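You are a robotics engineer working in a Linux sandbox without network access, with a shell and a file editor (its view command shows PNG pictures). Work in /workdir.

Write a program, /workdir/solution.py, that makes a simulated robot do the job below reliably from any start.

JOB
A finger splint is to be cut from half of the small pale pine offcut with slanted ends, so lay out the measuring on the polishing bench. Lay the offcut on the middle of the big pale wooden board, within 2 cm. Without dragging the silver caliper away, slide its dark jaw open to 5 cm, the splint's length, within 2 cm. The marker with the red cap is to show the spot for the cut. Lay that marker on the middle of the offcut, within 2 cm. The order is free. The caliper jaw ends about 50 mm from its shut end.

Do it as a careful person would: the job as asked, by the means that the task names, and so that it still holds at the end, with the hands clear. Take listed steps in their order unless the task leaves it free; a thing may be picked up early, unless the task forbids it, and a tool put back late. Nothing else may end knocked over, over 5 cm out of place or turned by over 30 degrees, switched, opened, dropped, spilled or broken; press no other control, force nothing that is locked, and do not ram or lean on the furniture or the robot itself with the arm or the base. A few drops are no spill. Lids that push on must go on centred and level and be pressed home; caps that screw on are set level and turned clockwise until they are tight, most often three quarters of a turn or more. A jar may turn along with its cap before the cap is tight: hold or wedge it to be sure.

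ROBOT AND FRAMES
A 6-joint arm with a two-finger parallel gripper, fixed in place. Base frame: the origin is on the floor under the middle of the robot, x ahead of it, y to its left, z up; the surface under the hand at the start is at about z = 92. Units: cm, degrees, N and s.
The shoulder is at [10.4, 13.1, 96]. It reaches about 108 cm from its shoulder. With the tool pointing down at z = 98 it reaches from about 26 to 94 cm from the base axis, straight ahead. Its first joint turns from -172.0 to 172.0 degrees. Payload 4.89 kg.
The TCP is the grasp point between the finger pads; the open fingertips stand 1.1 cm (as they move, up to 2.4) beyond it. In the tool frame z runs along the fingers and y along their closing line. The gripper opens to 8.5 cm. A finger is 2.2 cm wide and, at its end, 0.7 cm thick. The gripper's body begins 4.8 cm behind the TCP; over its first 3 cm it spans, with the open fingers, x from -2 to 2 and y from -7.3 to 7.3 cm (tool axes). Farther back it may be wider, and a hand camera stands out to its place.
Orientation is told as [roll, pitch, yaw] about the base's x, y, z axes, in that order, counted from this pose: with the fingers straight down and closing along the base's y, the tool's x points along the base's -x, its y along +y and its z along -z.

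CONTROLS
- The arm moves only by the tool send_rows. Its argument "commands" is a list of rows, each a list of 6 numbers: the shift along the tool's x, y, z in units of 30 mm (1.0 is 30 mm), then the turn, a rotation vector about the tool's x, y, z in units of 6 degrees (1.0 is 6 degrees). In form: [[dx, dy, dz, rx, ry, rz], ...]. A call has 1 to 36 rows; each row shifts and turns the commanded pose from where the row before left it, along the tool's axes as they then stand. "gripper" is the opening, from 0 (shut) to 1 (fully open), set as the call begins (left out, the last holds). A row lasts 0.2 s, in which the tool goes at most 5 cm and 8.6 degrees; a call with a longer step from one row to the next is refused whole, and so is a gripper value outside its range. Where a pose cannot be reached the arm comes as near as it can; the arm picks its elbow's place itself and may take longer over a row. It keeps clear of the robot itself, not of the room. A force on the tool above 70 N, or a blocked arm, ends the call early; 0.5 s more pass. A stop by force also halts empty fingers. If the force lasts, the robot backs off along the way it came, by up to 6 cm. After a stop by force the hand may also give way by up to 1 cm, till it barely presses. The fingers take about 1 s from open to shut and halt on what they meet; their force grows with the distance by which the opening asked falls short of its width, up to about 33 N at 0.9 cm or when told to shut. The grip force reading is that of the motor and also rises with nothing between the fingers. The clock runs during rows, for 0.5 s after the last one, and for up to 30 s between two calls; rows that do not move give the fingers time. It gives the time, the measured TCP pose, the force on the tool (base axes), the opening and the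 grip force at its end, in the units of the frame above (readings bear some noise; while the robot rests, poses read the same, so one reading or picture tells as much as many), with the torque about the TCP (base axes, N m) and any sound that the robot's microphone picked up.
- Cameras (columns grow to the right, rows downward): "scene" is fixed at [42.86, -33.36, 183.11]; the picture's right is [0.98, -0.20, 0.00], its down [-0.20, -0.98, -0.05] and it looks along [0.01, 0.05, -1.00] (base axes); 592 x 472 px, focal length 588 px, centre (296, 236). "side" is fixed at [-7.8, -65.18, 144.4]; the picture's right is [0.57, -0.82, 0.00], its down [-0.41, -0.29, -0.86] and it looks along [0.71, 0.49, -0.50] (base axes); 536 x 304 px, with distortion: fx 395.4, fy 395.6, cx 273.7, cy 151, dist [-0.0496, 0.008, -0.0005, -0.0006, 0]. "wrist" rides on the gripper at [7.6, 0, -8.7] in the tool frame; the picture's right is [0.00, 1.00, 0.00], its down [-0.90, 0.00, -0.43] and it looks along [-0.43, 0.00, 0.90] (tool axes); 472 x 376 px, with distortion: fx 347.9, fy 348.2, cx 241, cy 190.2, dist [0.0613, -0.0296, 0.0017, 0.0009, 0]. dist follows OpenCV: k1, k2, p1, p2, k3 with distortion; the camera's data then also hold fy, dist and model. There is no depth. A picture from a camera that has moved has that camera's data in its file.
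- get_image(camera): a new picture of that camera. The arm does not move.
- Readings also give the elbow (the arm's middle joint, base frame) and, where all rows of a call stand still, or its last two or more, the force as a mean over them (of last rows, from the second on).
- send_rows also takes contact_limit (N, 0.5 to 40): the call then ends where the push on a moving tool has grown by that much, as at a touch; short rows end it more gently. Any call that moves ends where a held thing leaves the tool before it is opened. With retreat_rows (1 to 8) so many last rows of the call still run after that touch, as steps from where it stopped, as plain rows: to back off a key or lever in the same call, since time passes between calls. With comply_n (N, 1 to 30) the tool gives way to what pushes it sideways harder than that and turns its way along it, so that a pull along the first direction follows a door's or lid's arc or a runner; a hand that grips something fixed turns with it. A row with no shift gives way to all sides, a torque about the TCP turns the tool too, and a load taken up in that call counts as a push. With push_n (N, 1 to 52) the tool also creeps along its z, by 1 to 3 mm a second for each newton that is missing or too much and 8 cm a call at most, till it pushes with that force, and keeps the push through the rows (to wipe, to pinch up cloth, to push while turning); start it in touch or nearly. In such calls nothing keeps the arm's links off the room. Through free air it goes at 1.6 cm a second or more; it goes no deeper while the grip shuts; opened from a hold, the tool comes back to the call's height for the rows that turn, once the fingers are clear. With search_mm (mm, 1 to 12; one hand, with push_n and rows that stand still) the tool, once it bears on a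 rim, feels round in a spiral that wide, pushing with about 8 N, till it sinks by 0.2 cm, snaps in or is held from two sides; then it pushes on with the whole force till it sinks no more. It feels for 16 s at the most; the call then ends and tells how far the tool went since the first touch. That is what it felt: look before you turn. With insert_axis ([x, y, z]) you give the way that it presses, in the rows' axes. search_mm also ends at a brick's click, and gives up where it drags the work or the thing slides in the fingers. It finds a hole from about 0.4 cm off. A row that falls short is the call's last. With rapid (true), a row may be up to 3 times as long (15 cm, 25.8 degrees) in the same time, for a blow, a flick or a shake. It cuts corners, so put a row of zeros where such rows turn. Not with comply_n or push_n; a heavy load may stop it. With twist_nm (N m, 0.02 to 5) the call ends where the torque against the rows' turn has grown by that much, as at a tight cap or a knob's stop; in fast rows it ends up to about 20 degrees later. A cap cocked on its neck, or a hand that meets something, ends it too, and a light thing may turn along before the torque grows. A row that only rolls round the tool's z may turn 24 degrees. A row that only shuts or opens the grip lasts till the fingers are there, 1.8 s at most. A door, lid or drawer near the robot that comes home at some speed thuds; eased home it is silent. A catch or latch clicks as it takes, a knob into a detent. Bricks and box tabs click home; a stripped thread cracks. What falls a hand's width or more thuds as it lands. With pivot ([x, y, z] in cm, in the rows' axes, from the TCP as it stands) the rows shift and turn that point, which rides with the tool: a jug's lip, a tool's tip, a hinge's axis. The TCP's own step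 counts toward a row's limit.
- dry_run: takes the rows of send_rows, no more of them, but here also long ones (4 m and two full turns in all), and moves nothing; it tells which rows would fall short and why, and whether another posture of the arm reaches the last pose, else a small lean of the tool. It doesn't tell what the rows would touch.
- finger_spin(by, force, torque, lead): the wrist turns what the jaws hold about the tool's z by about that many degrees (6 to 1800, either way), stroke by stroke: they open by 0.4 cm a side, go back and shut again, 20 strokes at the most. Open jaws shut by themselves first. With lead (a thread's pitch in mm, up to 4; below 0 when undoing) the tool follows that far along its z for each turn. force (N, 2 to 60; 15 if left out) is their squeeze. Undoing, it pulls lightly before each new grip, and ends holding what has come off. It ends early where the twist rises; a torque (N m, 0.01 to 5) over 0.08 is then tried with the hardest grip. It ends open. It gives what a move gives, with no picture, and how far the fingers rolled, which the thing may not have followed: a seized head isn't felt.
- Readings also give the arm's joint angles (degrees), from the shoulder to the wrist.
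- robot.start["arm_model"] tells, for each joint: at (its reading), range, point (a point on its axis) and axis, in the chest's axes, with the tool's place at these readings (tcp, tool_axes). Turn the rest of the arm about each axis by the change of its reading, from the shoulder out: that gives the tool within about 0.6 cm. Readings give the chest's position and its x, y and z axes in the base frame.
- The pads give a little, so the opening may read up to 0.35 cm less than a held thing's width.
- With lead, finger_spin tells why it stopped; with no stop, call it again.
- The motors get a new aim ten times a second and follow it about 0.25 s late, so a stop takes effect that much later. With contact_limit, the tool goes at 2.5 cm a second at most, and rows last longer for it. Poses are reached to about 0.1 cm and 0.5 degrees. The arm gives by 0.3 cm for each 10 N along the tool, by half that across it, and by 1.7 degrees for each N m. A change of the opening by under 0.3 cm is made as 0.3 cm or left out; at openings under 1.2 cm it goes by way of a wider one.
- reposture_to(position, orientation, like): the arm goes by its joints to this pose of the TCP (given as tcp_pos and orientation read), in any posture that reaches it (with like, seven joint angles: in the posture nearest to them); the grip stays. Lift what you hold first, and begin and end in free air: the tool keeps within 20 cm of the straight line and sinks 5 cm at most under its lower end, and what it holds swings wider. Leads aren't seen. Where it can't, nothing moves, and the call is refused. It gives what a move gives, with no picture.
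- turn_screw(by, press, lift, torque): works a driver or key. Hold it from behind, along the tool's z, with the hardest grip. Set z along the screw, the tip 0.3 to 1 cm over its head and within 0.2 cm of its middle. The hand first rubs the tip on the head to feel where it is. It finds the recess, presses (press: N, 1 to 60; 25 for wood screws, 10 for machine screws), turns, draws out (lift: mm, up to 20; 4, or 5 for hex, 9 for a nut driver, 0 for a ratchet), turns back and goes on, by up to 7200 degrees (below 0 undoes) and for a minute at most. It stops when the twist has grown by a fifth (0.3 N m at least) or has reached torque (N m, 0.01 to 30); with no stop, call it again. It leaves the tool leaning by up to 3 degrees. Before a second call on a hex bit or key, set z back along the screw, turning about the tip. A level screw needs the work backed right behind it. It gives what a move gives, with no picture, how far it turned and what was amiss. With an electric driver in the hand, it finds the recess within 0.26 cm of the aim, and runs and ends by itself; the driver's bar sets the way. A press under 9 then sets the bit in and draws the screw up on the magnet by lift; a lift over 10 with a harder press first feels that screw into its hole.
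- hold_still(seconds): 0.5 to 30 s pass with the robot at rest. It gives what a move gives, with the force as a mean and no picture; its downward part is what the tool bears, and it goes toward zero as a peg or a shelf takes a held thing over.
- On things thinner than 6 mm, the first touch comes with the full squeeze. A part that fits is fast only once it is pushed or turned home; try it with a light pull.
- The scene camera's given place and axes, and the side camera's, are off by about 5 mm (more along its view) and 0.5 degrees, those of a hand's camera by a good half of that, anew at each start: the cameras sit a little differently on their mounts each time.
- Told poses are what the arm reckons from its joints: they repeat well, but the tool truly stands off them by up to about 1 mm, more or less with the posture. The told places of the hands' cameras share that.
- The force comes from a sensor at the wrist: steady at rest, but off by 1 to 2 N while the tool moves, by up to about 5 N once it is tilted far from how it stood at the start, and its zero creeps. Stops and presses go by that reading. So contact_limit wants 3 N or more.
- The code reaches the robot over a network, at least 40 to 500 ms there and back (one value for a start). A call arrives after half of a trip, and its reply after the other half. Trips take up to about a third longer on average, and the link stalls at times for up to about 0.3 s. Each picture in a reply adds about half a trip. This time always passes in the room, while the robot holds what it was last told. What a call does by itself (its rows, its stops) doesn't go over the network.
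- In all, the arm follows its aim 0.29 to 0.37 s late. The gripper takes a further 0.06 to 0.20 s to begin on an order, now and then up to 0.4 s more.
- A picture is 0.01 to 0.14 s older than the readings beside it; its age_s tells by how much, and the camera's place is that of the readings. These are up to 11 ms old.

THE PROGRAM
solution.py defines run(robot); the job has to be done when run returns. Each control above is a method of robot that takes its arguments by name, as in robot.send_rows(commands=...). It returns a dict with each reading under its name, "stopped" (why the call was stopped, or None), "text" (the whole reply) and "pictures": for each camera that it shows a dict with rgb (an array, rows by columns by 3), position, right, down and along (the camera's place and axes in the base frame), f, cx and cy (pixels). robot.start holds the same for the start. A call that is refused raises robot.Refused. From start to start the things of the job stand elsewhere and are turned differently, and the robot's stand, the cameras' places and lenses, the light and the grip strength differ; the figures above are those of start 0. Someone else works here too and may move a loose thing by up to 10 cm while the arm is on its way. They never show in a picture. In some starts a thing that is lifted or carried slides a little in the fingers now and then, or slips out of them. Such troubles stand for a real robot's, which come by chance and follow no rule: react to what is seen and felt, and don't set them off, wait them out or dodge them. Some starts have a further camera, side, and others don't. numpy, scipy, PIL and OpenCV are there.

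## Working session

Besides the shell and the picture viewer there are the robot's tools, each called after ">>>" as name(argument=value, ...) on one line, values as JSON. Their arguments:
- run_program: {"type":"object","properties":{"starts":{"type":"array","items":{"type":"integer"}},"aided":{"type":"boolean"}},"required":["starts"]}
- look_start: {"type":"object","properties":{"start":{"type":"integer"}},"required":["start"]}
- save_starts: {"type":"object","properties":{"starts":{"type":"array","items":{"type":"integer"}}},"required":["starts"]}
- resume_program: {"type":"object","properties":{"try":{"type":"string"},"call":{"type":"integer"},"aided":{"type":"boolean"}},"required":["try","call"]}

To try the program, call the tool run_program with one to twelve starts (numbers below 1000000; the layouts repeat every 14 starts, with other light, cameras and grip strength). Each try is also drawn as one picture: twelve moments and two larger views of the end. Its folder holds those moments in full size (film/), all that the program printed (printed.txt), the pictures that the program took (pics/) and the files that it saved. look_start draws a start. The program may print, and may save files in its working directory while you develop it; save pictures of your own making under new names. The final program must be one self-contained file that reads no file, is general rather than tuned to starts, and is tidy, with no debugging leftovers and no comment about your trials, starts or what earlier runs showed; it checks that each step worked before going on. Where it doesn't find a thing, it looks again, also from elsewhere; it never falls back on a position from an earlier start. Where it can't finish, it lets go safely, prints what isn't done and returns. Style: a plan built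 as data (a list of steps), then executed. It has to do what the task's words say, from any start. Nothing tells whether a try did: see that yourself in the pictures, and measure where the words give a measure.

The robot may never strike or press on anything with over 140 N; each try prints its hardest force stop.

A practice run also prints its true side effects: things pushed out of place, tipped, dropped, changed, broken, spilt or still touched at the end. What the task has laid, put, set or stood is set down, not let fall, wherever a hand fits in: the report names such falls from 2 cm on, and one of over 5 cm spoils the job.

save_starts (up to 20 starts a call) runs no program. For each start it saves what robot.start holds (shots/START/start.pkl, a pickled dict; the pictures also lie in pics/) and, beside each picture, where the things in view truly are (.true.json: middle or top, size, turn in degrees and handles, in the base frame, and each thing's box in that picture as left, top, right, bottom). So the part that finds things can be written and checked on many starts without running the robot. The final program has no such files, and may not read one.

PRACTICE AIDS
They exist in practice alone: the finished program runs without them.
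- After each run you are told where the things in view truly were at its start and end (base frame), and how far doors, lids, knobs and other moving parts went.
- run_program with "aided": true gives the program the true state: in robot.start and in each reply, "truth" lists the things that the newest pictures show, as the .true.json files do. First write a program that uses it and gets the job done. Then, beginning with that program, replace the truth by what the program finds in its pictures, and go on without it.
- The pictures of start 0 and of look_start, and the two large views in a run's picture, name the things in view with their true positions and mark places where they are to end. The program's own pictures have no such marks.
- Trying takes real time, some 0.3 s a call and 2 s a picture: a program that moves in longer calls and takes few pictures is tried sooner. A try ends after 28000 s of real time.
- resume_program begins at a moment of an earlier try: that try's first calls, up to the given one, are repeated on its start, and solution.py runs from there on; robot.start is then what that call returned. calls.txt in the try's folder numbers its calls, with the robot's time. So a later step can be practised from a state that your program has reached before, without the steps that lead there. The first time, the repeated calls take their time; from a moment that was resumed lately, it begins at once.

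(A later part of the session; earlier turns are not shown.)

>>> run_program(starts=[31337,48211,77004,120553,204816,333901,410278,598442,640015,751339,862720,999983])

```text
start 31337: the program ran to its end; ended at 146 s after 76 calls; force stops 0; side effects: none; picture: runs/024_start31337/film.png
truly, at the start (base frame, cm): split pine offcut middle [49.0, -15.8, 92.9], turned -90.0 degrees; bare maple board middle [55.0, -27.0, 92.9], turned 180.0 degrees; caliper jaw middle [57.7, -47.1, 93.0], slid to -0.0 (shut 0.0, open 13.0); marker middle [48.3, -38.5, 92.8], turned 177.0 degrees; polishing compound bar middle [67.0, -15.0, 95.9], turned 175.0 degrees; felt bob middle [48.8, -7.8, 93.1], turned 75.0 degrees; polishing compound bar middle [67.0, -15.0, 93.3], turned -175.0 degrees; wood block middle [51.0, -1.0, 92.6], turned 180.0 degrees; marker middle [70.1, -10.5, 92.8], turned -167.0 degrees; hex nut middle [65.4, -3.5, 92.4], turned 106.0 degrees; hand file middle [65.5, -7.8, 93.0], turned -168.0 degrees; sanding drum middle [61.0, 3.8, 92.7], turned -94.0 degrees; pin punch middle [63.0, 1.1, 92.4], turned -153.0 degrees; felt bob middle [75.2, -12.7, 93.1], turned -79.0 degrees; grinding point middle [76.7, -21.7, 92.4], turned 142.0 degrees; sanding drum middle [46.8, 6.0, 92.7], turned 148.0 degrees
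truly, at the end (base frame, cm): split pine offcut middle [55.1, -27.0, 94.7], turned -90.0 degrees; bare maple board middle [55.0, -27.0, 92.9], turned 180.0 degrees; caliper jaw middle [52.8, -47.1, 93.0], slid to 4.91 (shut 0.0, open 13.0); marker middle [55.1, -27.1, 96.4], turned 180.0 degrees; slide caliper middle [51.0, -48.7, 92.2], turned 180.0 degrees; sanding drum middle [59.6, -55.5, 92.7], turned 2.0 degrees; felt bob middle [46.9, -59.0, 93.1], turned -94.0 degrees; marker middle [66.6, -36.8, 92.8], turned -168.0 degrees; hex nut middle [47.6, -62.9, 92.4], turned 59.0 degrees; grinding point middle [70.9, -49.5, 92.4], turned 161.0 degrees; polishing compound bar middle [70.2, -54.0, 93.3], turned -179.0 degrees; rag middle [62.7, -63.2, 93.3], its own corners [[69.5, -67.4, 93.4], [62.6, -67.2, 92.1], [59.7, -69.7, 92.1], [53.6, -58.0, 92.1]], 47% lying open; sanding drum middle [74.0, -46.5, 92.7], turned 152.0 degrees; grinding point middle [75.6, -51.7, 92.4], turned 113.0 degrees; ball bearing middle [46.1, -71.5, 92.5], turned 7.0 degrees; polishing compound bar middle [84.0, -52.0, 119.9], turned -100.0 degrees
truly, parts that move: caliper jaw slides from 0 (shut) to 130 (open) mm: -0 at the start, -0 to 49.1 on the way, 49.1 at the end
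To lay the marker on the middle of the offcut: the marker is no longer where it was.
The measuring is laid out.

start 48211: the program ran to its end; ended at 103 s after 66 calls; force stops 0; side effects: none; picture: runs/024_start48211/film.png
truly, at the start (base frame, cm): split pine offcut middle [49.0, -15.8, 92.9], turned -90.0 degrees; bare maple board middle [55.0, -27.0, 92.9], turned 180.0 degrees; caliper jaw middle [57.7, -47.1, 93.0], slid to -0.0 (shut 0.0, open 13.0); marker middle [48.5, -40.5, 92.8], turned 177.0 degrees
truly, at the end (base frame, cm): split pine offcut middle [55.2, -27.0, 94.7], turned -91.0 degrees; bare maple board middle [55.0, -27.0, 92.9], turned 180.0 degrees; caliper jaw middle [52.8, -47.1, 93.0], slid to 4.91 (shut 0.0, open 13.0); marker middle [55.3, -27.2, 96.4], turned 178.0 degrees; slide caliper middle [51.1, -48.7, 92.2], turned 180.0 degrees; sanding drum middle [59.6, -55.5, 92.7], turned 2.0 degrees; felt bob middle [46.9, -59.0, 93.1], turned -94.0 degrees; marker middle [66.6, -36.8, 92.8], turned -168.0 degrees; hex nut middle [47.6, -62.9, 92.4], turned 59.0 degrees; grinding point middle [70.9, -49.5, 92.4], turned 161.0 degrees; polishing compound bar middle [70.2, -54.0, 93.3], turned -179.0 degrees; rag middle [62.7, -63.2, 93.3], its own corners [[69.5, -67.4, 93.4], [62.6, -67.2, 92.1], [59.7, -69.7, 92.1], [53.6, -58.0, 92.1]], 47% lying open; sanding drum middle [74.0, -46.5, 92.7], turned 152.0 degrees; grinding point middle [75.6, -51.7, 92.4], turned 113.0 degrees; ball bearing middle [46.1, -71.5, 92.5], turned 7.0 degrees; polishing compound bar middle [84.0, -52.0, 119.9], turned -100.0 degrees
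truly, parts that move: caliper jaw slides from 0 (shut) to 130 (open) mm: -0 at the start, -0 to 49.1 on the way, 49.1 at the end
The measuring is laid out.

start 77004: the program ran to its end; ended at 111 s after 66 calls; force stops 0; side effects: none; picture: runs/024_start77004/film.png
truly, at the start (base frame, cm): split pine offcut middle [49.0, -25.8, 92.9], turned -90.0 degrees; bare maple board middle [55.0, -37.0, 92.9], turned 180.0 degrees; caliper jaw middle [57.7, -57.1, 93.0], slid to -0.0 (shut 0.0, open 13.0); marker middle [50.3, -51.3, 92.8], turned 177.0 degrees
truly, at the end (base frame, cm): split pine offcut middle [54.9, -36.9, 94.7], turned -90.0 degrees; bare maple board middle [55.0, -37.0, 92.9], turned -180.0 degrees; caliper jaw middle [52.7, -57.1, 93.0], slid to 5.01 (shut 0.0, open 13.0); marker middle [55.0, -37.1, 96.4], turned 179.0 degrees; slide caliper middle [51.0, -58.7, 92.2], turned -180.0 degrees; sanding drum middle [59.6, -65.5, 92.7], turned 2.0 degrees; felt bob middle [46.9, -69.0, 93.1], turned -94.0 degrees; hex nut middle [47.7, -72.8, 92.4], turned 59.0 degrees; marker middle [66.6, -46.8, 92.8], turned -168.0 degrees; grinding point middle [70.9, -59.5, 92.4], turned 161.0 degrees; polishing compound bar middle [70.2, -63.9, 93.3], turned -179.0 degrees; rag middle [62.7, -73.1, 93.3], its own corners [[69.6, -77.3, 93.4], [62.6, -77.2, 92.1], [59.8, -79.7, 92.1], [53.6, -67.9, 92.1]], 47% lying open; sanding drum middle [74.1, -56.4, 92.7], turned 152.0 degrees; grinding point middle [75.6, -61.7, 92.4], turned 113.0 degrees; ball bearing middle [46.2, -81.5, 92.5], turned 7.0 degrees; polishing compound bar middle [67.0, -25.0, 95.9], turned 175.0 degrees
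truly, parts that move: caliper jaw slides from 0 (shut) to 130 (open) mm: -0 at the start, -0 to 50.1 on the way, 50.1 at the end
The measuring is laid out.

start 120553: the program ran to its end; ended at 150 s after 95 calls; force stops 0; side effects: none; picture: runs/024_start120553/film.png
truly, at the start (base frame, cm): split pine offcut middle [49.0, -20.8, 92.9], turned -90.0 degrees; bare maple board middle [55.0, -32.0, 92.9], turned 180.0 degrees; caliper jaw middle [57.7, -52.1, 93.0], slid to -0.0 (shut 0.0, open 13.0); marker middle [49.1, -43.4, 92.8], turned 177.0 degrees; felt bob middle [46.9, -64.0, 93.1], turned -94.0 degrees; slide caliper middle [51.0, -53.7, 92.2], turned 180.0 degrees; hex nut middle [47.6, -67.9, 92.4], turned 59.0 degrees; ball bearing middle [46.1, -76.5, 92.5], turned 7.0 degrees; sanding drum middle [59.6, -60.5, 92.7], turned 2.0 degrees; rag middle [62.7, -68.2, 93.3], its own corners [[69.5, -72.4, 93.4], [62.6, -72.2, 92.1], [59.7, -74.7, 92.1], [53.6, -63.0, 92.1]], 47% lying open; marker middle [66.6, -41.8, 92.8], turned -168.0 degrees; grinding point middle [70.9, -54.5, 92.4], turned 161.0 degrees; polishing compound bar middle [70.2, -59.0, 93.3], turned -179.0 degrees
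truly, at the end (base frame, cm): split pine offcut middle [55.1, -31.9, 94.7], turned -91.0 degrees; bare maple board middle [55.0, -32.0, 92.9], turned 180.0 degrees; caliper jaw middle [52.8, -52.1, 93.0], slid to 4.91 (shut 0.0, open 13.0); marker middle [55.1, -32.1, 96.4], turned 177.0 degrees; slide caliper middle [51.1, -53.7, 92.2], turned 180.0 degrees; sanding drum middle [59.6, -60.5, 92.7], turned 2.0 degrees; felt bob middle [46.9, -64.0, 93.1], turned -94.0 degrees; marker middle [66.5, -42.2, 92.8], turned -158.0 degrees; hex nut middle [47.6, -67.9, 92.4], turned 59.0 degrees; grinding point middle [70.9, -54.5, 92.4], turned 161.0 degrees; polishing compound bar middle [70.2, -59.0, 93.3], turned -179.0 degrees; rag middle [62.7, -68.2, 93.3], its own corners [[69.5, -72.4, 93.4], [62.6, -72.2, 92.1], [59.7, -74.7, 92.1], [53.6, -63.0, 92.1]], 47% lying open; sanding drum middle [74.0, -51.5, 92.7], turned 152.0 degrees; grinding point middle [75.6, -56.7, 92.4], turned 113.0 degrees; ball bearing middle [46.1, -76.5, 92.5], turned 7.0 degrees; screwdriver middle [79.2, -37.3, 93.6], turned 179.0 degrees
truly, parts that move: caliper jaw slides from 0 (shut) to 130 (open) mm: -0 at the start, -0 to 49.1 on the way, 49.1 at the end
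To lay the marker on the middle of the offcut: the marker is not between the fingers.
To lay the marker on the middle of the offcut: a finger met something beside the marker.
The measuring is laid out.

start 204816: the program ran to its end; ended at 150 s after 76 calls; force stops 0; side effects: none; picture: runs/024_start204816/film.png
truly, at the start (base frame, cm): split pine offcut middle [49.0, -25.8, 92.9], turned -90.0 degrees; bare maple board middle [55.0, -37.0, 92.9], turned 180.0 degrees; caliper jaw middle [57.7, -57.1, 93.0], slid to -0.0 (shut 0.0, open 13.0); marker middle [50.4, -49.9, 92.8], turned 177.0 degrees; slide caliper middle [51.0, -58.7, 92.2], turned 180.0 degrees; felt bob middle [46.9, -69.0, 93.1], turned -94.0 degrees
truly, at the end (base frame, cm): split pine offcut middle [55.1, -36.9, 94.7], turned -93.0 degrees; bare maple board middle [55.0, -37.0, 92.9], turned 180.0 degrees; caliper jaw middle [52.7, -57.1, 93.0], slid to 4.99 (shut 0.0, open 13.0); marker middle [55.1, -37.1, 96.4], turned 177.0 degrees; slide caliper middle [51.0, -58.7, 92.2], turned -180.0 degrees; sanding drum middle [59.6, -65.5, 92.7], turned 2.0 degrees; felt bob middle [46.9, -69.0, 93.1], turned -94.0 degrees; hex nut middle [47.6, -72.9, 92.4], turned 59.0 degrees; marker middle [66.6, -46.8, 92.8], turned -168.0 degrees; grinding point middle [70.9, -59.5, 92.4], turned 161.0 degrees; polishing compound bar middle [70.2, -64.0, 93.3], turned -179.0 degrees; rag middle [62.7, -73.2, 93.3], its own corners [[69.5, -77.4, 93.4], [62.6, -77.2, 92.1], [59.7, -79.7, 92.1], [53.6, -68.0, 92.1]], 47% lying open; sanding drum middle [74.0, -56.5, 92.7], turned 152.0 degrees; grinding point middle [75.6, -61.7, 92.4], turned 113.0 degrees; ball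 bearing middle [46.1, -81.5, 92.5], turned 7.0 degrees; polishing compound bar middle [84.0, -62.0, 119.9], turned -100.0 degrees
truly, parts that move: caliper jaw slides from 0 (shut) to 130 (open) mm: -0 at the start, -0 to 49.9 on the way, 49.9 at the end
To lay the offcut on the middle of the board: the offcut is no longer where it was.
The measuring is laid out.

start 333901: the program ran to its end; ended at 145 s after 93 calls; force stops 0; side effects: none; picture: runs/024_start333901/film.png
truly, at the start (base frame, cm): split pine offcut middle [49.0, -25.8, 92.9], turned -90.0 degrees; bare maple board middle [55.0, -37.0, 92.9], turned 180.0 degrees; caliper jaw middle [57.7, -57.1, 93.0], slid to -0.0 (shut 0.0, open 13.0); marker middle [52.4, -51.1, 92.8], turned 177.0 degrees
truly, at the end (base frame, cm): split pine offcut middle [55.0, -36.5, 94.7], turned -92.0 degrees; bare maple board middle [55.0, -37.0, 92.9], turned 180.0 degrees; caliper jaw middle [52.7, -57.1, 93.0], slid to 5.03 (shut 0.0, open 13.0); marker middle [55.2, -36.7, 96.4], turned 178.0 degrees; slide caliper middle [51.0, -58.7, 92.2], turned -180.0 degrees; sanding drum middle [59.6, -65.5, 92.7], turned 2.0 degrees; felt bob middle [46.9, -69.0, 93.1], turned -94.0 degrees; hex nut middle [47.7, -72.8, 92.4], turned 59.0 degrees; marker middle [66.6, -46.7, 92.8], turned -169.0 degrees; grinding point middle [70.9, -59.5, 92.4], turned 161.0 degrees; polishing compound bar middle [70.2, -63.9, 93.3], turned -179.0 degrees; rag middle [62.7, -73.1, 93.3], its own corners [[69.6, -77.3, 93.4], [62.6, -77.2, 92.1], [59.8, -79.7, 92.1], [53.6, -67.9, 92.1]], 47% lying open; sanding drum middle [74.1, -56.4, 92.7], turned 152.0 degrees; grinding point middle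 [75.6, -61.7, 92.4], turned 113.0 degrees; ball bearing middle [46.2, -81.5, 92.5], turned 7.0 degrees; polishing compound bar middle [84.0, -62.0, 119.9], turned -100.0 degrees
truly, parts that move: caliper jaw slides from 0 (shut) to 130 (open) mm: -0 at the start, -0 to 50.3 on the way, 50.3 at the end
To lay the marker on the middle of the offcut: the marker is no longer where it was.
To lay the marker on the middle of the offcut: a finger met something beside the marker.
The measuring is laid out.

start 410278: the program ran to its end; ended at 127 s after 79 calls; force stops 0; side effects: none; picture: runs/024_start410278/film.png
truly, at the start (base frame, cm): split pine offcut middle [49.0, -25.8, 92.9], turned -90.0 degrees; bare maple board middle [55.0, -37.0, 92.9], turned 180.0 degrees; caliper jaw middle [57.7, -57.1, 93.0], slid to -0.0 (shut 0.0, open 13.0); marker middle [50.9, -49.1, 92.8], turned 177.0 degrees; polishing compound bar middle [67.0, -25.0, 95.9], turned 175.0 degrees; polishing compound bar middle [67.0, -25.0, 93.3], turned -175.0 degrees; felt bob middle [48.8, -17.8, 93.1], turned 75.0 degrees; marker middle [70.1, -20.5, 92.8], turned -167.0 degrees; marker middle [66.6, -46.8, 92.8], turned -168.0 degrees; grinding point middle [76.7, -31.7, 92.4], turned 142.0 degrees; felt bob middle [75.2, -22.7, 93.1], turned -79.0 degrees; hex nut middle [65.4, -13.5, 92.4], turned 106.0 degrees; wood block middle [51.0, -11.0, 92.6], turned 180.0 degrees; hand file middle [65.5, -17.8, 93.0], turned -168.0 degrees; sanding drum middle [61.0, -6.2, 92.7], turned -94.0 degrees; pin punch middle [63.0, -8.9, 92.4], turned -153.0 degrees
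truly, at the end (base frame, cm): split pine offcut middle [55.1, -37.5, 94.7], turned -92.0 degrees; bare maple board middle [55.0, -37.0, 92.9], turned 180.0 degrees; caliper jaw middle [52.7, -57.1, 93.0], slid to 4.92 (shut 0.0, open 13.0); marker middle [55.2, -37.5, 96.4], turned 178.0 degrees; slide caliper middle [51.0, -58.7, 92.2], turned -180.0 degrees; sanding drum middle [59.6, -65.5, 92.7], turned 2.0 degrees; felt bob middle [46.9, -69.0, 93.1], turned -94.0 degrees; marker middle [66.6, -46.8, 92.8], turned -168.0 degrees; hex nut middle [47.6, -72.9, 92.4], turned 59.0 degrees; grinding point middle [70.9, -59.5, 92.4], turned 161.0 degrees; polishing compound bar middle [70.2, -64.0, 93.3], turned -179.0 degrees; rag middle [62.7, -73.2, 93.3], its own corners [[69.5, -77.4, 93.4], [62.6, -77.2, 92.1], [59.7, -79.7, 92.1], [53.6, -68.0, 92.1]], 47% lying open; sanding drum middle [74.0, -56.5, 92.7], turned 152.0 degrees; grinding point middle [75.6, -61.7, 92.4], turned 113.0 degrees; ball bearing middle [46.1, -81.5, 92.5], turned 7.0 degrees; polishing compound bar middle [84.0, -62.0, 119.9], turned -100.0 degrees
truly, parts that move: caliper jaw slides from 0 (shut) to 130 (open) mm: -0 at the start, -0 to 49.2 on the way, 49.2 at the end
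To lay the offcut on the middle of the board: the offcut is not between the fingers.
The measuring is laid out.

start 598442: the program ran to its end; ended at 108 s after 66 calls; force stops 0; side effects: none; picture: runs/024_start598442/film.png
truly, at the start (base frame, cm): split pine offcut middle [49.0, -15.8, 92.9], turned -90.0 degrees; bare maple board middle [55.0, -27.0, 92.9], turned 180.0 degrees; caliper jaw middle [57.7, -47.1, 93.0], slid to -0.0 (shut 0.0, open 13.0); marker middle [48.9, -39.5, 92.8], turned 177.0 degrees; felt bob middle [46.9, -59.0, 93.1], turned -94.0 degrees; hex nut middle [47.6, -62.9, 92.4], turned 59.0 degrees
truly, at the end (base frame, cm): split pine offcut middle [55.0, -26.8, 94.7], turned -90.0 degrees; bare maple board middle [55.0, -27.0, 92.9], turned 180.0 degrees; caliper jaw middle [52.6, -47.1, 93.0], slid to 5.17 (shut 0.0, open 13.0); marker middle [55.1, -26.8, 96.4], turned 180.0 degrees; slide caliper middle [51.1, -48.7, 92.2], turned -180.0 degrees; sanding drum middle [59.6, -55.5, 92.7], turned 2.0 degrees; felt bob middle [46.9, -59.0, 93.1], turned -94.0 degrees; hex nut middle [47.6, -62.9, 92.4], turned 59.0 degrees; marker middle [66.6, -36.8, 92.8], turned -168.0 degrees; grinding point middle [70.9, -49.5, 92.4], turned 161.0 degrees; polishing compound bar middle [70.2, -54.0, 93.3], turned -179.0 degrees; rag middle [62.7, -63.2, 93.3], its own corners [[69.5, -67.4, 93.4], [62.6, -67.2, 92.1], [59.7, -69.7, 92.1], [53.6, -58.0, 92.1]], 47% lying open; sanding drum middle [74.0, -46.5, 92.7], turned 152.0 degrees; grinding point middle [75.6, -51.7, 92.4], turned 113.0 degrees; ball bearing middle [46.1, -71.5, 92.5], turned 7.0 degrees; polishing compound bar middle [67.0, -15.0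, 95.9], turned 175.0 degrees
truly, parts that move: caliper jaw slides from 0 (shut) to 130 (open) mm: -0 at the start, -0 to 51.7 on the way, 51.7 at the end
The measuring is laid out.

start 640015: the program ran to its end; ended at 104 s after 66 calls; force stops 0; side effects: none; picture: runs/024_start640015/film.png
truly, at the start (base frame, cm): split pine offcut middle [49.0, -15.8, 92.9], turned -90.0 degrees; bare maple board middle [55.0, -27.0, 92.9], turned 180.0 degrees; caliper jaw middle [57.7, -47.1, 93.0], slid to -0.0 (shut 0.0, open 13.0); marker middle [48.3, -38.5, 92.8], turned 177.0 degrees; slide caliper middle [51.0, -48.7, 92.2], turned 180.0 degrees; marker middle [66.6, -36.8, 92.8], turned -168.0 degrees; sanding drum middle [59.6, -55.5, 92.7], turned 2.0 degrees; felt bob middle [46.9, -59.0, 93.1], turned -94.0 degrees; polishing compound bar middle [67.0, -15.0, 95.9], turned 175.0 degrees; polishing compound bar middle [67.0, -15.0, 93.3], turned -175.0 degrees; grinding point middle [70.9, -49.5, 92.4], turned 161.0 degrees; felt bob middle [48.8, -7.7, 93.1], turned 75.0 degrees; hex nut middle [47.7, -62.8, 92.4], turned 59.0 degrees; sanding drum middle [74.1, -46.4, 92.7], turned 152.0 degrees; polishing compound bar middle [70.2, -53.9, 93.3], turned -179.0 degrees; grinding point middle [76.7, -21.7, 92.4], turned 142.0 degrees
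truly, at the end (base frame, cm): split pine offcut middle [55.1, -27.0, 94.7], turned -91.0 degrees; bare maple board middle [55.0, -27.0, 92.9], turned 180.0 degrees; caliper jaw middle [52.8, -47.1, 93.0], slid to 4.99 (shut 0.0, open 13.0); marker middle [55.2, -26.8, 96.4], turned 180.0 degrees; slide caliper middle [51.1, -48.7, 92.2], turned -180.0 degrees; sanding drum middle [59.6, -55.5, 92.7], turned 2.0 degrees; felt bob middle [46.9, -59.0, 93.1], turned -94.0 degrees; marker middle [66.6, -36.8, 92.8], turned -168.0 degrees; hex nut middle [47.7, -62.8, 92.4], turned 59.0 degrees; grinding point middle [70.9, -49.5, 92.4], turned 161.0 degrees; polishing compound bar middle [70.2, -53.9, 93.3], turned -179.0 degrees; rag middle [62.7, -63.1, 93.3], its own corners [[69.6, -67.3, 93.4], [62.6, -67.2, 92.1], [59.8, -69.7, 92.1], [53.6, -57.9, 92.1]], 47% lying open; sanding drum middle [74.1, -46.4, 92.7], turned 152.0 degrees; grinding point middle [75.6, -51.7, 92.4], turned 113.0 degrees; ball bearing middle [46.2, -71.5, 92.5], turned 7.0 degrees; polishing compound bar middle [84.0, -52.0, 119.9], turned -100.0 degrees
truly, parts that move: caliper jaw slides from 0 (shut) to 130 (open) mm: -0 at the start, -0 to 49.9 on the way, 49.9 at the end
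The measuring is laid out.

start 751339: the program ran to its end; ended at 102 s after 61 calls; force stops 0; side effects: none; picture: runs/024_start751339/film.png
truly, at the start (base frame, cm): split pine offcut middle [49.0, -25.8, 92.9], turned -90.0 degrees; bare maple board middle [55.0, -37.0, 92.9], turned 180.0 degrees; caliper jaw middle [57.7, -57.1, 93.0], slid to -0.0 (shut 0.0, open 13.0); marker middle [52.4, -51.1, 92.8], turned 177.0 degrees; rotary tool cord middle [60.2, 9.5, 118.5]; rotary tool switch middle [57.1, 9.0, 97.6], slid to 0.0 (shut 0.0, open 1.4); sanding drum middle [61.0, -6.2, 92.7], turned -94.0 degrees; rotary tool middle [56.2, 9.0, 94.6], turned -180.0 degrees; wood block middle [51.0, -11.0, 92.6], turned 180.0 degrees; pin punch middle [63.0, -8.9, 92.4], turned -153.0 degrees; sanding drum middle [46.8, -4.0, 92.7], turned 148.0 degrees; grinding point middle [67.9, -4.7, 92.4], turned 144.0 degrees; hex nut middle [65.4, -13.5, 92.4], turned 106.0 degrees; felt bob middle [48.8, -17.7, 93.1], turned 75.0 degrees; felt polishing bob middle [69.7, 9.0, 94.6], turned to -0.0 degrees (shut 0.0, open 360.0); hand file middle [65.5, -17.7, 93.0], turned -168.0 degrees
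truly, at the end (base frame, cm): split pine offcut middle [54.8, -36.8, 94.7], turned -90.0 degrees; bare maple board middle [55.0, -37.0, 92.9], turned 180.0 degrees; caliper jaw middle [57.7, -57.1, 93.0], slid to -0.0 (shut 0.0, open 13.0); marker middle [54.9, -36.8, 96.4], turned 180.0 degrees; polishing compound bar middle [67.0, -25.0, 95.9], turned 175.0 degrees; marker middle [66.6, -46.8, 92.8], turned -168.0 degrees; polishing compound bar middle [67.0, -25.0, 93.3], turned -175.0 degrees; felt bob middle [48.8, -17.7, 93.1], turned 75.0 degrees; slide caliper middle [51.0, -58.7, 92.2], turned 180.0 degrees; marker middle [70.1, -20.4, 92.8], turned -167.0 degrees; grinding point middle [76.7, -31.7, 92.4], turned 142.0 degrees; felt bob middle [75.2, -22.7, 93.1], turned -79.0 degrees; hex nut middle [65.4, -13.5, 92.4], turned 106.0 degrees; hand file middle [65.5, -17.7, 93.0], turned -168.0 degrees; wood block middle [51.0, -11.0, 92.6], turned 180.0 degrees; sanding drum middle [74.1, -56.4, 92.7], turned 152.0 degrees
truly, parts that move: caliper jaw slides from 0 (shut) to 130 (open) mm: -0 at the start, -0 to -0 on the way, -0 at the end; rotary tool switch slides from 0 (shut) to 14 (open) mm: 0 at the start, 0 to 0 on the way, 0 at the end; felt polishing bob turns from 0 (shut) to 360 (open) degrees: -0 at the start, -0 to -0 on the way, -0 at the end
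To slide the caliper's jaw open to 5 cm: the caliper is not to be seen.
Not done: slide the caliper's jaw open to 5 cm.

start 862720: the program ran to its end; ended at 120 s after 79 calls; force stops 0; side effects: none; picture: runs/024_start862720/film.png
truly, at the start (base frame, cm): split pine offcut middle [49.0, -15.8, 92.9], turned -90.0 degrees; bare maple board middle [55.0, -27.0, 92.9], turned 180.0 degrees; caliper jaw middle [57.7, -47.1, 93.0], slid to -0.0 (shut 0.0, open 13.0); marker middle [48.9, -39.5, 92.8], turned 177.0 degrees; polishing compound bar middle [67.0, -15.0, 95.9], turned 175.0 degrees; felt bob middle [48.8, -7.8, 93.1], turned 75.0 degrees; polishing compound bar middle [67.0, -15.0, 93.3], turned -175.0 degrees; wood block middle [51.0, -1.0, 92.6], turned 180.0 degrees; hex nut middle [65.4, -3.5, 92.4], turned 106.0 degrees; marker middle [70.1, -10.5, 92.8], turned -167.0 degrees; sanding drum middle [61.0, 3.8, 92.7], turned -94.0 degrees; pin punch middle [63.0, 1.1, 92.4], turned -153.0 degrees; hand file middle [65.5, -7.8, 93.0], turned -168.0 degrees; felt bob middle [75.2, -12.7, 93.1], turned -79.0 degrees; sanding drum middle [46.8, 6.0, 92.7], turned 148.0 degrees; grinding point middle [67.9, 5.2, 92.4], turned 144.0 degrees
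truly, at the end (base frame, cm): split pine offcut middle [55.0, -27.0, 94.7], turned -89.0 degrees; bare maple board middle [55.0, -27.0, 92.9], turned 180.0 degrees; caliper jaw middle [52.7, -47.1, 93.0], slid to 4.94 (shut 0.0, open 13.0); marker middle [55.1, -26.9, 96.4], turned -180.0 degrees; slide caliper middle [51.0, -48.7, 92.2], turned -180.0 degrees; sanding drum middle [59.6, -55.5, 92.7], turned 2.0 degrees; felt bob middle [46.9, -59.0, 93.1], turned -94.0 degrees; marker middle [66.6, -36.8, 92.8], turned -168.0 degrees; hex nut middle [47.6, -62.9, 92.4], turned 59.0 degrees; grinding point middle [70.9, -49.5, 92.4], turned 161.0 degrees; polishing compound bar middle [70.2, -54.0, 93.3], turned -179.0 degrees; rag middle [62.7, -63.2, 93.3], its own corners [[69.5, -67.4, 93.4], [62.6, -67.2, 92.1], [59.7, -69.7, 92.1], [53.6, -58.0, 92.1]], 47% lying open; sanding drum middle [74.0, -46.5, 92.7], turned 152.0 degrees; grinding point middle [75.6, -51.7, 92.4], turned 113.0 degrees; ball bearing middle [46.1, -71.5, 92.5], turned 7.0 degrees; polishing compound bar middle [84.0, -52.0, 119.9], turned -100.0 degrees
truly, parts that move: caliper jaw slides from 0 (shut) to 130 (open) mm: -0 at the start, -0 to 49.5 on the way, 49.4 at the end
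To lay the offcut on the middle of the board: the offcut is no longer where it was.
The measuring is laid out.

start 999983: the program ran to its end; ended at 110 s after 76 calls; force stops 0; side effects: none; picture: runs/024_start999983/film.png
truly, at the start (base frame, cm): split pine offcut middle [49.0, -15.8, 92.9], turned -90.0 degrees; bare maple board middle [55.0, -27.0, 92.9], turned 180.0 degrees; caliper jaw middle [57.7, -47.1, 93.0], slid to -0.0 (shut 0.0, open 13.0); marker middle [48.3, -38.5, 92.8], turned 177.0 degrees; polishing compound bar middle [67.0, -15.0, 95.9], turned 175.0 degrees; felt bob middle [48.8, -7.8, 93.1], turned 75.0 degrees; polishing compound bar middle [67.0, -15.0, 93.3], turned -175.0 degrees; wood block middle [51.0, -1.0, 92.6], turned 180.0 degrees; marker middle [70.1, -10.5, 92.8], turned -167.0 degrees; hex nut middle [65.4, -3.5, 92.4], turned 106.0 degrees; hand file middle [65.5, -7.8, 93.0], turned -168.0 degrees; sanding drum middle [61.0, 3.8, 92.7], turned -94.0 degrees; pin punch middle [63.0, 1.1, 92.4], turned -153.0 degrees; felt bob middle [75.2, -12.7, 93.1], turned -79.0 degrees; grinding point middle [76.7, -21.7, 92.4], turned 142.0 degrees; marker middle [66.6, -36.8, 92.8], turned -168.0 degrees
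truly, at the end (base frame, cm): split pine offcut middle [54.9, -27.1, 94.7], turned -93.0 degrees; bare maple board middle [55.0, -27.0, 92.9], turned 180.0 degrees; caliper jaw middle [52.7, -47.1, 93.0], slid to 4.96 (shut 0.0, open 13.0); marker middle [55.0, -27.1, 96.4], turned 178.0 degrees; slide caliper middle [51.0, -48.7, 92.2], turned -180.0 degrees; sanding drum middle [59.6, -55.5, 92.7], turned 2.0 degrees; felt bob middle [46.9, -59.0, 93.1], turned -94.0 degrees; hex nut middle [47.6, -62.9, 92.4], turned 59.0 degrees; marker middle [66.6, -36.8, 92.8], turned -168.0 degrees; grinding point middle [70.9, -49.5, 92.4], turned 161.0 degrees; polishing compound bar middle [70.2, -54.0, 93.3], turned -179.0 degrees; rag middle [62.7, -63.2, 93.3], its own corners [[69.5, -67.4, 93.4], [62.6, -67.2, 92.1], [59.7, -69.7, 92.1], [53.6, -58.0, 92.1]], 47% lying open; sanding drum middle [74.0, -46.5, 92.7], turned 152.0 degrees; grinding point middle [75.6, -51.7, 92.4], turned 113.0 degrees; ball bearing middle [46.1, -71.5, 92.5], turned 7.0 degrees; polishing compound bar middle [84.0, -52.0, 119.9], turned -100.0 degrees
truly, parts that move: caliper jaw slides from 0 (shut) to 130 (open) mm: -0 at the start, -0 to 49.6 on the way, 49.6 at the end
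To lay the offcut on the middle of the board: the offcut is no longer where it was.
The measuring is laid out.
```

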